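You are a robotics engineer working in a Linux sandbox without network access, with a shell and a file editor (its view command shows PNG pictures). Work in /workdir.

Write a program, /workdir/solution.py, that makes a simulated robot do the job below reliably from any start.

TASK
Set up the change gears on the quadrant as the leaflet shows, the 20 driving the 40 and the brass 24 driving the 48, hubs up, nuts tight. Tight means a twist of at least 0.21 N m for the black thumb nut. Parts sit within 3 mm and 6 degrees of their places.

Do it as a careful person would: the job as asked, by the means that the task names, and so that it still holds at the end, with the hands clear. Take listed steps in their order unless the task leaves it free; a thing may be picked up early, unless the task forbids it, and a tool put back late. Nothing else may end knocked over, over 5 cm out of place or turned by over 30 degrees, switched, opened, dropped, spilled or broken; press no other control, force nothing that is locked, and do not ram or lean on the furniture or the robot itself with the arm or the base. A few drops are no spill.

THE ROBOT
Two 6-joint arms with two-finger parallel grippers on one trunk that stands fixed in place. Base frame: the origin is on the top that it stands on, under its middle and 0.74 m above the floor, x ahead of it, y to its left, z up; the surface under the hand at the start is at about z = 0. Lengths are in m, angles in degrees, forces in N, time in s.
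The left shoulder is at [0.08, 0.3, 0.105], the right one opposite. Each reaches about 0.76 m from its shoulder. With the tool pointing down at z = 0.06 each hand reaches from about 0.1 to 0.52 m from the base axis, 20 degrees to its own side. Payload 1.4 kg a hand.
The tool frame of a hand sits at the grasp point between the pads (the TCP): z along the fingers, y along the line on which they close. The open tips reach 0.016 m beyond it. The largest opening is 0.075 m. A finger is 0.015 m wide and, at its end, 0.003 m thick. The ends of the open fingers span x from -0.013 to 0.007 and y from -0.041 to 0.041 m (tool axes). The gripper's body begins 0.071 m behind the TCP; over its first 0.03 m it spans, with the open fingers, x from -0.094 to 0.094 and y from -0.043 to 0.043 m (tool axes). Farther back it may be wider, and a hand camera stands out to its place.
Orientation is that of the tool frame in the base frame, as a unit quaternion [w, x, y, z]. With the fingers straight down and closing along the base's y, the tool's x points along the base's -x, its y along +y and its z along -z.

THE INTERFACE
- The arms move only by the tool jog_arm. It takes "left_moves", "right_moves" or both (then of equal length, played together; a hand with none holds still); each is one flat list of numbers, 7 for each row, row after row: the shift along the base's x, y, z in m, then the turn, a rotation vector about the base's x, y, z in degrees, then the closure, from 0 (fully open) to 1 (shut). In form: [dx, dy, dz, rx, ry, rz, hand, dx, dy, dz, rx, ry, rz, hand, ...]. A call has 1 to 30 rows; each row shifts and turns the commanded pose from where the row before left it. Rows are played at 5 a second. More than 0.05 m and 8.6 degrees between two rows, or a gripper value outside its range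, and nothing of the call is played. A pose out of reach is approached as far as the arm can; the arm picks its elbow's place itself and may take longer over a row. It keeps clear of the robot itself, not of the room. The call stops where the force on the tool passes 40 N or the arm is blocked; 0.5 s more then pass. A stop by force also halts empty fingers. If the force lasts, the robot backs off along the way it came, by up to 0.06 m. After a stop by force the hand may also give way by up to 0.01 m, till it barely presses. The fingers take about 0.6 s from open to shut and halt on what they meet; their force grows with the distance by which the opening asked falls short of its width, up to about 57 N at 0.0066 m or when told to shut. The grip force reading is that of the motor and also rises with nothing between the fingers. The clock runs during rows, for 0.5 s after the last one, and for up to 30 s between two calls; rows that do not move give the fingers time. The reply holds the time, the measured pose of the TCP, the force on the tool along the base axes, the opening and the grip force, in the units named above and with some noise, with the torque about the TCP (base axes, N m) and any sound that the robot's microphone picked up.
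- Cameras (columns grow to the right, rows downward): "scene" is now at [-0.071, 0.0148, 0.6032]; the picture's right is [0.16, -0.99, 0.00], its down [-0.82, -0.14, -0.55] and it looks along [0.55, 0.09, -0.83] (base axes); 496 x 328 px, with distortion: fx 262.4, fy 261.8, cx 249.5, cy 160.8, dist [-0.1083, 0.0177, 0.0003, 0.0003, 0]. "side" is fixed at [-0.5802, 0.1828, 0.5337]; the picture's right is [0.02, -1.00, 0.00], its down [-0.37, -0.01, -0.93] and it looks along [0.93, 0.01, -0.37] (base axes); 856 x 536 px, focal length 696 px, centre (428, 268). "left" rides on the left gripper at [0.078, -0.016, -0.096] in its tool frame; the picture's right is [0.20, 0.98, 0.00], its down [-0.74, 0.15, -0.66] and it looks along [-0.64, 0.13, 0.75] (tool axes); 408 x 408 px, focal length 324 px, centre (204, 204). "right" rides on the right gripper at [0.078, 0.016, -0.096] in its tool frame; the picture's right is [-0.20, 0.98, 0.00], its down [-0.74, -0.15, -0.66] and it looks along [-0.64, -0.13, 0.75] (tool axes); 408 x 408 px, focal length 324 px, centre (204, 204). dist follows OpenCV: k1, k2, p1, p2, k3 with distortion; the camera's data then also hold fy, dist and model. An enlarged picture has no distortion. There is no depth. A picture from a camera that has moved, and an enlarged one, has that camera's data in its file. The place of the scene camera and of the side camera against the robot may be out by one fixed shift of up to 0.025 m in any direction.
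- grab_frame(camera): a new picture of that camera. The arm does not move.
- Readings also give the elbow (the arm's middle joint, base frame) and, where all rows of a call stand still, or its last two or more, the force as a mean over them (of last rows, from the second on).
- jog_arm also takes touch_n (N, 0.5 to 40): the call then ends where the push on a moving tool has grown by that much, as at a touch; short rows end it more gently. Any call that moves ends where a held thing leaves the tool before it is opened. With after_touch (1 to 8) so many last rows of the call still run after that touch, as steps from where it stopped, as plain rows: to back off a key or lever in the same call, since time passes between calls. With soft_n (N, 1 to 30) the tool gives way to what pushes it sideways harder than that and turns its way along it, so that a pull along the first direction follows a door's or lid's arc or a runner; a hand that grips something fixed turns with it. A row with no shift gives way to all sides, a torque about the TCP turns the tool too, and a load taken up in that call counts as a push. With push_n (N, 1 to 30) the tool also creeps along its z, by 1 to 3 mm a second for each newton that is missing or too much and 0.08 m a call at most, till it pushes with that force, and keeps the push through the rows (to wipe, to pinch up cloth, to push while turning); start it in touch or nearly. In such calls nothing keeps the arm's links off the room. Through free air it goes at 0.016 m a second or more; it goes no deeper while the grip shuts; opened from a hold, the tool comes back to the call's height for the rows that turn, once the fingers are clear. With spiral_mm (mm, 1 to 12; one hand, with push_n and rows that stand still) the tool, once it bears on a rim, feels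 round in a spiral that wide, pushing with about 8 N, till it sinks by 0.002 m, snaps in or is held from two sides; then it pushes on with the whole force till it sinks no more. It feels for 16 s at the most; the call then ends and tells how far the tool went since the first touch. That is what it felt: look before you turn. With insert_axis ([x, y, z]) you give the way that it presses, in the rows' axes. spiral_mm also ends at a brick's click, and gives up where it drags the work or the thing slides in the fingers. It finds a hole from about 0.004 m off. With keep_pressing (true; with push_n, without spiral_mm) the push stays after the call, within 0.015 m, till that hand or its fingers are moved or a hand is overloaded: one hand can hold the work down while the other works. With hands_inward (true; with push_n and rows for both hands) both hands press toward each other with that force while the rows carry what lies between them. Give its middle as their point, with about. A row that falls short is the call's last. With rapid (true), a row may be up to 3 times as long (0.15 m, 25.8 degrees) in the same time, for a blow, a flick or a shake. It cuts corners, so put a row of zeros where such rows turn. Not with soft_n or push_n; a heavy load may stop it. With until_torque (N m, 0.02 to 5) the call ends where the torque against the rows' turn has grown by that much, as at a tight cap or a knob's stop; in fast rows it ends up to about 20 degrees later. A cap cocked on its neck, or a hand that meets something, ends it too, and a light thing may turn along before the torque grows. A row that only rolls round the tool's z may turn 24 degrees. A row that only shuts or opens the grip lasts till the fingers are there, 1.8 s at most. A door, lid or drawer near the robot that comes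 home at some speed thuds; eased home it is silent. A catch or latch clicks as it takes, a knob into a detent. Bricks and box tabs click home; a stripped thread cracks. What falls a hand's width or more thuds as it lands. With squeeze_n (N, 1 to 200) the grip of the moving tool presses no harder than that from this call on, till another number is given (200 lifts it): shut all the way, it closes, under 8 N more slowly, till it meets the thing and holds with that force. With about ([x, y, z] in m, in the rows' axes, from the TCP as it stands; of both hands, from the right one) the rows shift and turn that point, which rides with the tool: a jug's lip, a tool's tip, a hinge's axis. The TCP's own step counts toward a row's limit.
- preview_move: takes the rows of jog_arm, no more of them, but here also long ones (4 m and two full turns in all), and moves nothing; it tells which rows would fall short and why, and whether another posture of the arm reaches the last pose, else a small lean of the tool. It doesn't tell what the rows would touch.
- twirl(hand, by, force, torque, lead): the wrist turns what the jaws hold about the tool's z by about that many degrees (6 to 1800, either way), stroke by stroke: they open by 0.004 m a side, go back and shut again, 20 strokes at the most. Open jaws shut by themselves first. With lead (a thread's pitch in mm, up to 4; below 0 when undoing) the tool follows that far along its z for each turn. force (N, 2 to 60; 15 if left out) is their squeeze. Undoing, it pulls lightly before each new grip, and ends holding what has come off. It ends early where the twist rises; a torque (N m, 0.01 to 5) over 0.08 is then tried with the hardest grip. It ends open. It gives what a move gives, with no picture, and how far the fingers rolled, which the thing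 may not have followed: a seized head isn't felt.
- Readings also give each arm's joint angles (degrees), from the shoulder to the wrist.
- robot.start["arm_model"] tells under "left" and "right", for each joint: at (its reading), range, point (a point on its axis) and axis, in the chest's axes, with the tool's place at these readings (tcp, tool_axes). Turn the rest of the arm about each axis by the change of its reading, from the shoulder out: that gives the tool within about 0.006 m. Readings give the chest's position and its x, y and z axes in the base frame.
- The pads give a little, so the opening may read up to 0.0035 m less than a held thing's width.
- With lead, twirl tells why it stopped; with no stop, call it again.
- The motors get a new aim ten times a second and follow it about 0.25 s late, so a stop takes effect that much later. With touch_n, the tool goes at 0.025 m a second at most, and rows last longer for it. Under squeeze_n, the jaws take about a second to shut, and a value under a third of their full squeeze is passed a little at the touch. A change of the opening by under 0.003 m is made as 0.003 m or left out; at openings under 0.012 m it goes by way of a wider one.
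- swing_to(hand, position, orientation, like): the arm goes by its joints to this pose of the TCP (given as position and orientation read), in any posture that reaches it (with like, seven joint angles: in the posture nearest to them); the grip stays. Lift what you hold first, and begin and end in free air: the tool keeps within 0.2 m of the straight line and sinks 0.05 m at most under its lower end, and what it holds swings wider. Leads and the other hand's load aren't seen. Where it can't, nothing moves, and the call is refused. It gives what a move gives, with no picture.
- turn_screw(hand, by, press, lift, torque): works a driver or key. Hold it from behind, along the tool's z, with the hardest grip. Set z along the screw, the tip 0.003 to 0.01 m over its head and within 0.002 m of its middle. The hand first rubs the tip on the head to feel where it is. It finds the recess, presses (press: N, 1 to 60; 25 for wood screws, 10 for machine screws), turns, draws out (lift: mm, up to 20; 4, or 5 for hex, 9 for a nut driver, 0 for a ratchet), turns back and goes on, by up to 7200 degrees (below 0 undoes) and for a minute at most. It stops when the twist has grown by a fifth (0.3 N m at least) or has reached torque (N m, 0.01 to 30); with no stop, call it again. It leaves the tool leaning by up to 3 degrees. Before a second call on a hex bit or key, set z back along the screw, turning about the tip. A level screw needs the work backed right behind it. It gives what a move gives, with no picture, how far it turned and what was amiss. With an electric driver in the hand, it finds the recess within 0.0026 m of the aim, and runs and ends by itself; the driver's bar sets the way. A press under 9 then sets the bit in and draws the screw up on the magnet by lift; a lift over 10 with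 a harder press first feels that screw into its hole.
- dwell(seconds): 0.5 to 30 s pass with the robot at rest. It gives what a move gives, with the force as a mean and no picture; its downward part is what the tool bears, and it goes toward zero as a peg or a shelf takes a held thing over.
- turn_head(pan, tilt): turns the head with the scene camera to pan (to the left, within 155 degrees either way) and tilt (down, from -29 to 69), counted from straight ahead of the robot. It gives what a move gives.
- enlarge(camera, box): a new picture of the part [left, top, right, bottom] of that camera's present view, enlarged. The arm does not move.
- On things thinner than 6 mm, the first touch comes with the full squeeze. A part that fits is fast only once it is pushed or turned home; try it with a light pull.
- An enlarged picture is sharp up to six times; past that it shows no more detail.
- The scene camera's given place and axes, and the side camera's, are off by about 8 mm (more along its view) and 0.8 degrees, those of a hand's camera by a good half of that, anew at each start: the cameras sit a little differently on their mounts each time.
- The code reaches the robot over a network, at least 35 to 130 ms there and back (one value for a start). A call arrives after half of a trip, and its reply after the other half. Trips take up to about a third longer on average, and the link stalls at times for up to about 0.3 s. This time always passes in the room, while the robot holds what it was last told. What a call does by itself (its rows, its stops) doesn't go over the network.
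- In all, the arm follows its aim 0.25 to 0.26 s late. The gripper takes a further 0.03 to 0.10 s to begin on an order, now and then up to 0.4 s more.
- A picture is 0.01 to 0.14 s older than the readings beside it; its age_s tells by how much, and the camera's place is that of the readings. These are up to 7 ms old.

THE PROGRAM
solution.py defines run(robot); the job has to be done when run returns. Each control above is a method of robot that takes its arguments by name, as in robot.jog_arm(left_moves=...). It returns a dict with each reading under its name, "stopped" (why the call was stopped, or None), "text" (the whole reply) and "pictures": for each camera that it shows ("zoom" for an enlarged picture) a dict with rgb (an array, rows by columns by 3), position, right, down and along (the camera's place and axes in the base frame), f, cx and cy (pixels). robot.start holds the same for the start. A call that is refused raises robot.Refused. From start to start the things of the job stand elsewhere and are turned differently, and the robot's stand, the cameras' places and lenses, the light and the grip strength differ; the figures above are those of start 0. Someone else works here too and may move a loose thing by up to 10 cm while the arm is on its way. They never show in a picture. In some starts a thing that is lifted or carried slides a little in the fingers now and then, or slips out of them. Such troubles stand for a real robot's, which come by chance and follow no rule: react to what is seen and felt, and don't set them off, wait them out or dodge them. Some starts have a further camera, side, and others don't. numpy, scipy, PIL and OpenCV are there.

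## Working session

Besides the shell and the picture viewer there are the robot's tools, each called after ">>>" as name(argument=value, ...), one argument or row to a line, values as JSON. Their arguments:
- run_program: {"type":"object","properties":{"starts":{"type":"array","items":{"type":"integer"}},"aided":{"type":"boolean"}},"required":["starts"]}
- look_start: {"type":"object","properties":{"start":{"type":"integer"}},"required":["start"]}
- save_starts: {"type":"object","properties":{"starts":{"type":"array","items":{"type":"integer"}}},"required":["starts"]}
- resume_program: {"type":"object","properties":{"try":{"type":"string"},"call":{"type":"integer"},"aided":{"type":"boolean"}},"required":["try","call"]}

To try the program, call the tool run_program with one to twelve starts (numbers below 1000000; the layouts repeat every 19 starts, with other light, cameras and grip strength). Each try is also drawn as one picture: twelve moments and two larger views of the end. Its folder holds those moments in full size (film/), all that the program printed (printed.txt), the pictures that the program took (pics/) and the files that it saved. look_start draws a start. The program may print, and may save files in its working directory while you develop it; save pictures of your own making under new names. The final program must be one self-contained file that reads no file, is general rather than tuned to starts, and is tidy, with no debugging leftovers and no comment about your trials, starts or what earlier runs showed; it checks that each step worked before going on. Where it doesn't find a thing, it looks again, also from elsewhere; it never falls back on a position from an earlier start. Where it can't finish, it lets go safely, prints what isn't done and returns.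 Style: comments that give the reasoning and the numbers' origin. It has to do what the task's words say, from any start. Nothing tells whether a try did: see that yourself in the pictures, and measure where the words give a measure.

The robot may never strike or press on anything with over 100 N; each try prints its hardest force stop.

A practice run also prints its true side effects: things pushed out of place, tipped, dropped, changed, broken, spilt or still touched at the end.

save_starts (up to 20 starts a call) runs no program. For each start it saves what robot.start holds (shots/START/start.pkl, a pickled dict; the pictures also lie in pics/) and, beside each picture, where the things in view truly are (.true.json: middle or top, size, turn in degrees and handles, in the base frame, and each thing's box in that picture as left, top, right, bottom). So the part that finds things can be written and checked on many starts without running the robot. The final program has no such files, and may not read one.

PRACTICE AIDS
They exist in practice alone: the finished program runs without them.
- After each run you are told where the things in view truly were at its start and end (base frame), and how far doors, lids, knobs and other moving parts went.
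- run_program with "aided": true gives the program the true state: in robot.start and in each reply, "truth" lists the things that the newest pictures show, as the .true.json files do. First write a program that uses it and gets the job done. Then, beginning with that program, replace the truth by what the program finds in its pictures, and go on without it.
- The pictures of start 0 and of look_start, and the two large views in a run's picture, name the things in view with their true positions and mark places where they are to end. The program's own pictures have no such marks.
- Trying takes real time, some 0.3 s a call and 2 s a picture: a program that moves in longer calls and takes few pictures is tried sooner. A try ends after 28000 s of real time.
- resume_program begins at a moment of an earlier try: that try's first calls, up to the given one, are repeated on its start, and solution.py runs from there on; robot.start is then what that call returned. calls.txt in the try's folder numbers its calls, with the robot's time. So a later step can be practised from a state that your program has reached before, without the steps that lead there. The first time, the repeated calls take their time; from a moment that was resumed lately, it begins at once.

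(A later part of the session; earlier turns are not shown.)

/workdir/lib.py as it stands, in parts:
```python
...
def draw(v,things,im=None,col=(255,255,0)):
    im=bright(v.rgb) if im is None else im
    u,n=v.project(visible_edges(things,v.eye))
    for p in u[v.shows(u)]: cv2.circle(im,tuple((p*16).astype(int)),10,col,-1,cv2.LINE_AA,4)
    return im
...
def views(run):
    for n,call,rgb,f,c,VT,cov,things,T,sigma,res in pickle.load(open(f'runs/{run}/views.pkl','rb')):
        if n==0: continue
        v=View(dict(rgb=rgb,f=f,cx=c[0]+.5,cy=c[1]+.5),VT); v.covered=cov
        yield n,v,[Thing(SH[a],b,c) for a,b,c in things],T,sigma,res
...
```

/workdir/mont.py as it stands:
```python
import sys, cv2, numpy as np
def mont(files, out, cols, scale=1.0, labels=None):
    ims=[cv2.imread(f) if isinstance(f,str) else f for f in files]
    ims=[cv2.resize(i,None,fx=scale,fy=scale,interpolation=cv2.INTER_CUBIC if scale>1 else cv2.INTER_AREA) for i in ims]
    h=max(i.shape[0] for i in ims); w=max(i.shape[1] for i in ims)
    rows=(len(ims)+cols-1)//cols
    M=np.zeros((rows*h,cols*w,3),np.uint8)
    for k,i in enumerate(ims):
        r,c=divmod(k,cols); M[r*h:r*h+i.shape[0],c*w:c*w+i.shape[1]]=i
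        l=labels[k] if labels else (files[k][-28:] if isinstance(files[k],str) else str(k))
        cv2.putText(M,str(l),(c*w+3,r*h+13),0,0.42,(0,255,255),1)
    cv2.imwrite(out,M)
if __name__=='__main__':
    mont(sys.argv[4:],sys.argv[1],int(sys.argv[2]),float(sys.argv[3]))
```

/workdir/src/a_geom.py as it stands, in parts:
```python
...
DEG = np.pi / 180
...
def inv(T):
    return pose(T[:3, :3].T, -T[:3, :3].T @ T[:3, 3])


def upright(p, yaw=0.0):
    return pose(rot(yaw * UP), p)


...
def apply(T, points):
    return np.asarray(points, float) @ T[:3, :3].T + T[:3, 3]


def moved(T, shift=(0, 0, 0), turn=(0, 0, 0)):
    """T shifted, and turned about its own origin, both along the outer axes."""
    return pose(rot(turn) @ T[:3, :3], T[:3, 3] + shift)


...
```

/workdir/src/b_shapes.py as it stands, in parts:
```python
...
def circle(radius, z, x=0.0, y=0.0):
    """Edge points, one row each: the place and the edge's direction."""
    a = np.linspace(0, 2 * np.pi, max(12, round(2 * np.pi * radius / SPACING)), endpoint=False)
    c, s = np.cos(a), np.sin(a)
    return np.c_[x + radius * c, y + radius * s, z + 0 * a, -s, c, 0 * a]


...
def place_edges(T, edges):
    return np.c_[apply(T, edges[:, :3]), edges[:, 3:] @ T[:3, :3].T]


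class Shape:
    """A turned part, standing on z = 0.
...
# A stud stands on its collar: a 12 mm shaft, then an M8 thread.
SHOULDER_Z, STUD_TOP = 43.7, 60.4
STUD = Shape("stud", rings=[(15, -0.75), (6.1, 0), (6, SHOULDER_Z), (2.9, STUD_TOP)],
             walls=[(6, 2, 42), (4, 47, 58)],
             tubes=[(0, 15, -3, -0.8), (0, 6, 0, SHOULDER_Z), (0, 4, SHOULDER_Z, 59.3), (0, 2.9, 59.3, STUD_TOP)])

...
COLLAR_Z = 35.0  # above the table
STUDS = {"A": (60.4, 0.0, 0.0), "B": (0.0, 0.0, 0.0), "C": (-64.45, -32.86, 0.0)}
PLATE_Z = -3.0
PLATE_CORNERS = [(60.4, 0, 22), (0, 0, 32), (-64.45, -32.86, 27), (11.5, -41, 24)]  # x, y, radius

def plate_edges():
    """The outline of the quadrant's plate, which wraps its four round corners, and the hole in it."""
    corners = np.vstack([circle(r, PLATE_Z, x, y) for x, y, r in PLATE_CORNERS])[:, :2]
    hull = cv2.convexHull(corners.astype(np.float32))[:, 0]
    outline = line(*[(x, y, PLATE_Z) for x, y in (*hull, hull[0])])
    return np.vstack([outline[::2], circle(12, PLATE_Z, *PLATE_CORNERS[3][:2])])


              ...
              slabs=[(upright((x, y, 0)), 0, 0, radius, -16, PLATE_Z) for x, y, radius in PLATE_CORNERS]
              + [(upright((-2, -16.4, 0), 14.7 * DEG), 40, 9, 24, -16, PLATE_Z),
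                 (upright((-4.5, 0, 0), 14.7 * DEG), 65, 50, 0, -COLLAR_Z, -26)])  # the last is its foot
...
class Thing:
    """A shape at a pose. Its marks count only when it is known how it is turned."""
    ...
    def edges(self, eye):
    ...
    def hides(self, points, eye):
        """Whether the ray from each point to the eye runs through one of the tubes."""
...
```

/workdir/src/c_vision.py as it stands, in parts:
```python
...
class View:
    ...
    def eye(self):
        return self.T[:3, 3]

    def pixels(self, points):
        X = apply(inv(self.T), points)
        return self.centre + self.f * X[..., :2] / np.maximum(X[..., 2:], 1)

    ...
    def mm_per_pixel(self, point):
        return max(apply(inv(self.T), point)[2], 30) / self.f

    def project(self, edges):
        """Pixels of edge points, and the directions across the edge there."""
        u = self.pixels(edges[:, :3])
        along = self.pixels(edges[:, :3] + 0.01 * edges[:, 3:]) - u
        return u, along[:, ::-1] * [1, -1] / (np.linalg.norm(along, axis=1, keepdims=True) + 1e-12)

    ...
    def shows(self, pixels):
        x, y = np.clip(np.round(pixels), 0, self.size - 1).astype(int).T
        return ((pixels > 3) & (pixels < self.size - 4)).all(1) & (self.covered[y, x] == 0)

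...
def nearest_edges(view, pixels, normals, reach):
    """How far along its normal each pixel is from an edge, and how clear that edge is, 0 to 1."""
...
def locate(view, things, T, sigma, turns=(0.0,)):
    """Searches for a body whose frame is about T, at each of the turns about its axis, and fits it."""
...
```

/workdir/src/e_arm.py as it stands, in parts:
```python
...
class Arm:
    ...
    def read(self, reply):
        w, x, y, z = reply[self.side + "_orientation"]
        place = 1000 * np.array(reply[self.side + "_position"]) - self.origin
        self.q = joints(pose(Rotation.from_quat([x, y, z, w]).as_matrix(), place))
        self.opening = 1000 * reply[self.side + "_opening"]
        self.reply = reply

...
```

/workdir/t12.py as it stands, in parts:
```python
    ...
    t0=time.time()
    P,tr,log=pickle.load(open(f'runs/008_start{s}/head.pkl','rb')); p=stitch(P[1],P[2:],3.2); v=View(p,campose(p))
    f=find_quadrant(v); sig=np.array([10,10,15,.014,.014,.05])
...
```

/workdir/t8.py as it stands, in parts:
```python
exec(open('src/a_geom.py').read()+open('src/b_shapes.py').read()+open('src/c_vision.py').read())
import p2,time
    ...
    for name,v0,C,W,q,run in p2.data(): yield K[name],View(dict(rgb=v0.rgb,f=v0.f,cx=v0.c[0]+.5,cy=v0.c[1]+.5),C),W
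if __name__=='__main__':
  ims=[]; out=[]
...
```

View /workdir/my/m1.png

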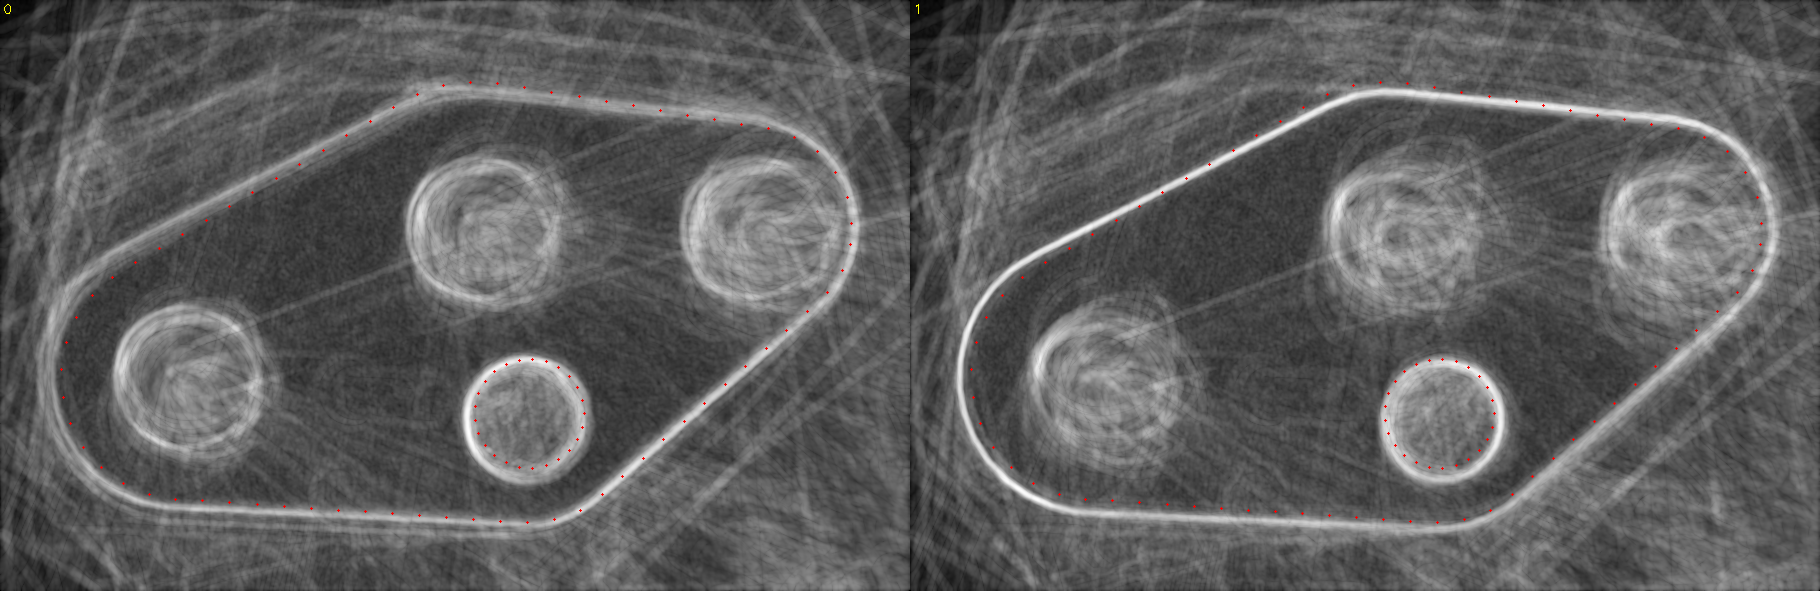

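```bash
cd /workdir; cat > ba.py <<'E'
from lib import *
def bundle(build,d,L,free,wins=(2,1.5,1,.8,.6,.5,.4,.4,.3,.3)):
    """build(d,k)->things in body frame; L=[(view,T)]"""
    Ts=[T for v,T in L]
    for w in wins:
        nf=len(free); H=np.zeros((nf+6*len(L),)*2); g=np.zeros(len(H)); sh=[]
        for k,(v,_) in enumerate(L):
            T=Ts[k]; eye=apply(inv(T),v.eye); th=build(d,k); E=np.vstack([t.edges(eye) for t in th]); ok=np.ones(len(E),bool)
            for t in th: ok&=~t.hides(E[:,:3],eye)
            u,n=v.project(place_edges(T,E)); ok&=v.shows(u); u,n=u[ok],n[ok]; mm=v.mm_per_pixel(T[:3,3]); reach=max(w/mm,1.8)
            e,wt=nearest_edges(v,u,n,reach); wt=wt/(1+(e/(.35*reach))**2)**2; J=np.zeros((len(u),len(H))); sh.append(wt.mean())
            for j,nm in enumerate(free):
                E2=np.vstack([t.edges(eye) for t in build(dict(d,**{nm:d[nm]+1e-4}),k)])
                if len(E2)==len(E): J[:,j]=((v.pixels(apply(T,E2[ok,:3]))-u)*n).sum(1)/1e-4
            for j in range(6): x=np.eye(6)[j]*1e-4; J[:,nf+6*k+j]=((v.pixels(apply(moved(T,x[:3],x[3:]),E[ok,:3]))-u)*n).sum(1)/1e-4
            H+=J.T@(J*wt[:,None]); g+=J.T@(wt*e)
        x=np.linalg.solve(H+np.eye(len(H))*1,g)
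        for j,nm in enumerate(free): d[nm]+=x[j]
        Ts=[moved(T,x[nf+6*k:][:3],x[nf+6*k:][3:6]) for k,T in enumerate(Ts)]
    print({k:round(float(d[k]),2) for k in free}); print(np.round(sh,2)); return Ts
def hull_edges(C,z):
    rows=[]; n=len(C); ang=[]
    for a,b in zip(C,C[1:]+C[:1]): D=np.subtract(b[:2],a[:2]); ang.append(np.arctan2(D[1],D[0])-np.arccos((a[2]-b[2])/np.linalg.norm(D)))
    for i,(a,b) in enumerate(zip(C,C[1:]+C[:1])):
        t0=ang[i-1]; t=t0+(ang[i]-t0)%(2*np.pi)*(np.arange(14)+.5)/14; rows.append(np.c_[a[0]+a[2]*np.cos(t),a[1]+a[2]*np.sin(t),z+0*t,-np.sin(t),np.cos(t),0*t])
        nn=np.array([np.cos(ang[i]),np.sin(ang[i])]); p=a[:2]+a[2]*nn; q=b[:2]+b[2]*nn; s=(np.arange(24)[:,None]+.5)/24
        rows.append(np.c_[p+(q-p)*s,z+0*s,np.tile([-nn[1],nn[0],0],(24,1))])
    return np.vstack(rows)
if __name__=='__main__':
    import sys
    L=[]
    for run in sys.argv[1:]:
        for n,v,things,T,sigma,res in views(run):
            if len(things)!=4 or len(L)>30: continue
            f=locate(v,things,T,sigma)
            if f.share>.38: L.append((v,f.seeming@inv(T)@things[0].T))
    d=dict(pz=-4.3,ra=24,rb=30,rc=29.7,rh=24,hx=12.1,hy=-42.2,hr=13,cx=-64.45,cy=-32.86,cr=15,cz=-.75,fr=6.1,sr=6,sz=43.7,tr=2.9,tz=60.4,wr=6,mr=4,bx=0,by=0,kx=0,ky=0)
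    def build(d,k):
        P=Shape('p',marks=[hull_edges([(60.4,0,d['ra']),(d['bx'],d['by'],d['rb']),(d['cx']+d['kx'],d['cy']+d['ky'],d['rc']),(d['hx'],d['hy'],d['rh'])],d['pz']),circle(d['hr'],d['pz'],d['hx'],d['hy'])])
        S=Shape('s',rings=[(d['cr'],d['cz']),(d['fr'],0),(d['sr'],d['sz']),(d['tr'],d['tz'])],walls=[(d['wr'],2,42),(d['mr'],47,58)],tubes=[(0,d['cr']-.1,-4,d['cz']-.05),(0,min(d['wr'],d['sr'],d['fr'])-.05,0,d['sz']-.05),(0,d['mr']-.05,43,d['tz']-1.2),(0,d['tr']-.05,58,d['tz']-.05)])
        return [Thing(P,np.eye(4),True)]+[Thing(S,upright(p)) for p in ((60.4,0,0),(0,0,0),(d['cx'],d['cy'],0))]
    Ts=bundle(build,d,L,[k for k in d if k not in('fr','bx','by','kx','ky')])
    mont([draw(v,[Thing(t.shape,T@t.T,t.turned) for t in build(d,0)]) for (v,_),T in list(zip(L,Ts))[:8]],'my/m1.png',4,1.1)
E
python3 ba.py 009_start0 009_start9
```

```text
{'pz': -4.09, 'ra': 24.07, 'rb': 30.02, 'rc': 29.96, 'rh': 23.77, 'hx': 11.55, 'hy': -42.47, 'hr': 12.68, 'cx': -64.53, 'cy': -32.82, 'cr': 15.01, 'cz': -0.58, 'sr': 6.11, 'sz': 43.97, 'tr': 2.92, 'tz': 60.62, 'wr': 6.0, 'mr': 3.83}
[0.75 0.75 0.59 0.58 0.67 0.72 0.65 0.64 0.66 0.62 0.63 0.61 0.64 0.61
 0.48 0.57 0.54]
```

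```bash
cd /workdir; python3 - <<'E'
s=open('src/b_shapes.py').read()
s=s.replace("SHOULDER_Z, STUD_TOP = 43.7, 60.4","SHOULDER_Z, STUD_TOP = 44.0, 60.6").replace("(15, -0.75), (6.1, 0), (6, SHOULDER_Z)","(15, -0.55), (6.1, 0), (6.1, SHOULDER_Z)").replace("(4, 47, 58)","(3.85, 47, 58)").replace("(0, 15, -3, -0.8)","(0, 15, -4, -0.6)").replace("(0, 4, SHOULDER_Z, 59.3)","(0, 3.85, SHOULDER_Z, 59.5)").replace("(0, 2.9, 59.3,","(0, 2.9, 59.5,")
s=s.replace('"C": (-64.45, -32.86, 0.0)','"C": (-64.53, -32.82, 0.0)').replace("PLATE_Z = -3.0","PLATE_Z = -4.1").replace("[(60.4, 0, 22), (0, 0, 32), (-64.45, -32.86, 27), (11.5, -41, 24)]","[(60.4, 0, 24), (0, 0, 30), (-64.53, -32.82, 30), (11.55, -42.45, 23.8)]").replace("circle(12, PLATE_Z","circle(12.7, PLATE_Z").replace("40, 9, 24, -16","40, 9, 26, -16")
open('src/b_shapes.py','w').write(s)
from lib import *
for s in range(10):
    try: P,tr,log=pickle.load(open(f'runs/008_start{s}/head.pkl','rb'))
    except: continue
    if log:
        print(s)
        for j in (1,2,3):
            R=[l for l in log if l[0]==j]
            print(j,'cmd',np.round([l[1][j]/DEG for l in R],2).tolist())
            for i in (0,1,2,3,4): print('  J',i,np.round([l[2][i]/DEG for l in R],2).tolist())
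        break
E
```

```text
7
1 cmd [0.25, 0.5, 0.75, 1.0, 1.25, 1.5, 1.25, 1.0, 0.75, 0.5, 0.25, 0.0, -0.25, -0.5, -0.75, -1.0, -0.75, -0.5, -0.25, 0.0, 0.25, 0.5]
  J 0 [0.3, 0.24, 0.3, 0.34, 0.32, 0.2, 0.27, 0.38, 0.44, 0.35, 0.32, 0.44, 0.43, 0.49, 0.36, 0.43, 0.37, 0.4, 0.38, 0.54, 0.36, 0.47]
  J 1 [0.28, 0.81, 0.82, 0.87, 1.22, 1.76, 1.84, 1.76, 1.35, 1.33, 1.12, 0.79, 0.77, 0.49, 0.21, -0.24, -0.38, -0.32, -0.26, 0.17, 0.14, 0.64]
  J 2 [0.03, -0.4, -0.44, 0.14, -0.07, -0.39, -0.48, -0.83, -0.24, -0.28, -0.42, -0.37, -0.54, -0.38, -0.44, -0.31, -0.03, -0.08, 0.03, -0.31, -0.14, -0.26]
  J 3 [-0.66, -0.25, -0.22, -0.69, -0.58, -0.38, -0.2, 0.07, -0.53, -0.47, -0.38, -0.41, -0.22, -0.36, -0.33, -0.43, -0.57, -0.5, -0.76, -0.27, -0.56, -0.37]
  J 4 [0.14, 0.06, 0.07, 0.11, 0.07, 0.04, 0.08, 0.06, 0.08, 0.08, 0.11, 0.08, 0.07, 0.12, 0.05, 0.08, 0.06, 0.0, 0.06, 0.11, 0.05, 0.09]
2 cmd [0.25, 0.5, 0.75, 1.0, 1.25, 1.5, 1.25, 1.0, 0.75, 0.5, 0.25, 0.0, -0.25, -0.5, -0.75, -1.0, -0.75, -0.5, -0.25, 0.0, 0.25, 0.5]
  J 0 [0.42, 0.37, 0.43, 0.54, 0.48, 0.24, 0.47, 0.27, 0.49, 0.31, 0.54, 0.48, 0.41, 0.43, 0.4, 0.31, 0.39, 0.49, 0.24, 0.53, 0.29, 0.42]
  J 1 [0.56, 0.76, 0.75, 0.75, 0.91, 0.8, 0.8, 0.72, 0.79, 0.59, 0.84, 0.8, 0.81, 0.72, 0.88, 1.05, 0.99, 1.02, 0.94, 0.91, 0.82, 0.75]
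  J 2 [-0.08, -0.03, 0.79, 1.23, 1.15, 1.49, 1.17, 0.81, 0.43, 0.85, -0.23, -0.33, -0.25, -0.35, -1.08, -1.54, -0.96, -0.97, -0.31, -0.13, 0.54, 0.62]
  J 3 [-0.47, -0.4, -0.63, -0.81, -0.63, -0.71, -0.49, -0.38, -0.05, -0.7, -0.18, -0.14, -0.55, -0.62, -0.2, -0.17, -0.43, -0.37, -0.63, -0.76, -0.87, -0.86]
  J 4 [0.09, 0.13, 0.15, 0.13, 0.06, 0.07, 0.17, 0.08, 0.12, 0.1, 0.08, 0.14, 0.07, 0.13, 0.09, 0.12, 0.09, 0.03, 0.04, 0.1, 0.14, 0.16]
3 cmd [0.5, 1.0, 1.5, 2.0, 2.5, 3.0, 2.5, 2.0, 1.5, 1.0, 0.5, 0.0, -0.5, -1.0, -1.5, -2.0, -1.5, -1.0, -0.5, 0.0, 0.5, 1.0]
  J 0 [0.39, 0.32, 0.37, 0.37, 0.52, 0.55, 0.22, 0.48, 0.37, 0.47, 0.3, 0.41, 0.44, 0.37, 0.53, 0.36, 0.48, 0.57, 0.44, 0.45, 0.44, 0.43]
  J 1 [0.87, 0.82, 0.79, 0.84, 0.82, 0.63, 0.66, 0.65, 0.81, 0.79, 0.71, 0.64, 0.75, 0.7, 0.72, 0.69, 0.75, 0.88, 0.82, 0.79, 0.83, 0.87]
  J 2 [0.25, 0.39, 0.5, 0.73, 0.31, 0.79, 0.17, 0.53, 0.08, 0.28, 0.44, 0.45, 0.35, 0.45, 0.58, 0.48, 0.42, 0.24, 0.32, 0.39, 0.26, 0.14]
  J 3 [-0.21, 0.36, 0.87, 1.06, 2.11, 2.05, 2.41, 1.55, 1.52, 0.74, 0.1, -0.34, -0.77, -1.45, -1.96, -2.39, -2.02, -1.28, -1.32, -0.71, 0.04, 0.71]
  J 4 [0.15, 0.07, 0.1, 0.19, 0.05, 0.18, 0.02, 0.13, 0.07, 0.23, 0.02, 0.12, 0.15, 0.02, 0.16, -0.05, 0.28, 0.24, 0.22, 0.32, 0.28, 0.28]
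```

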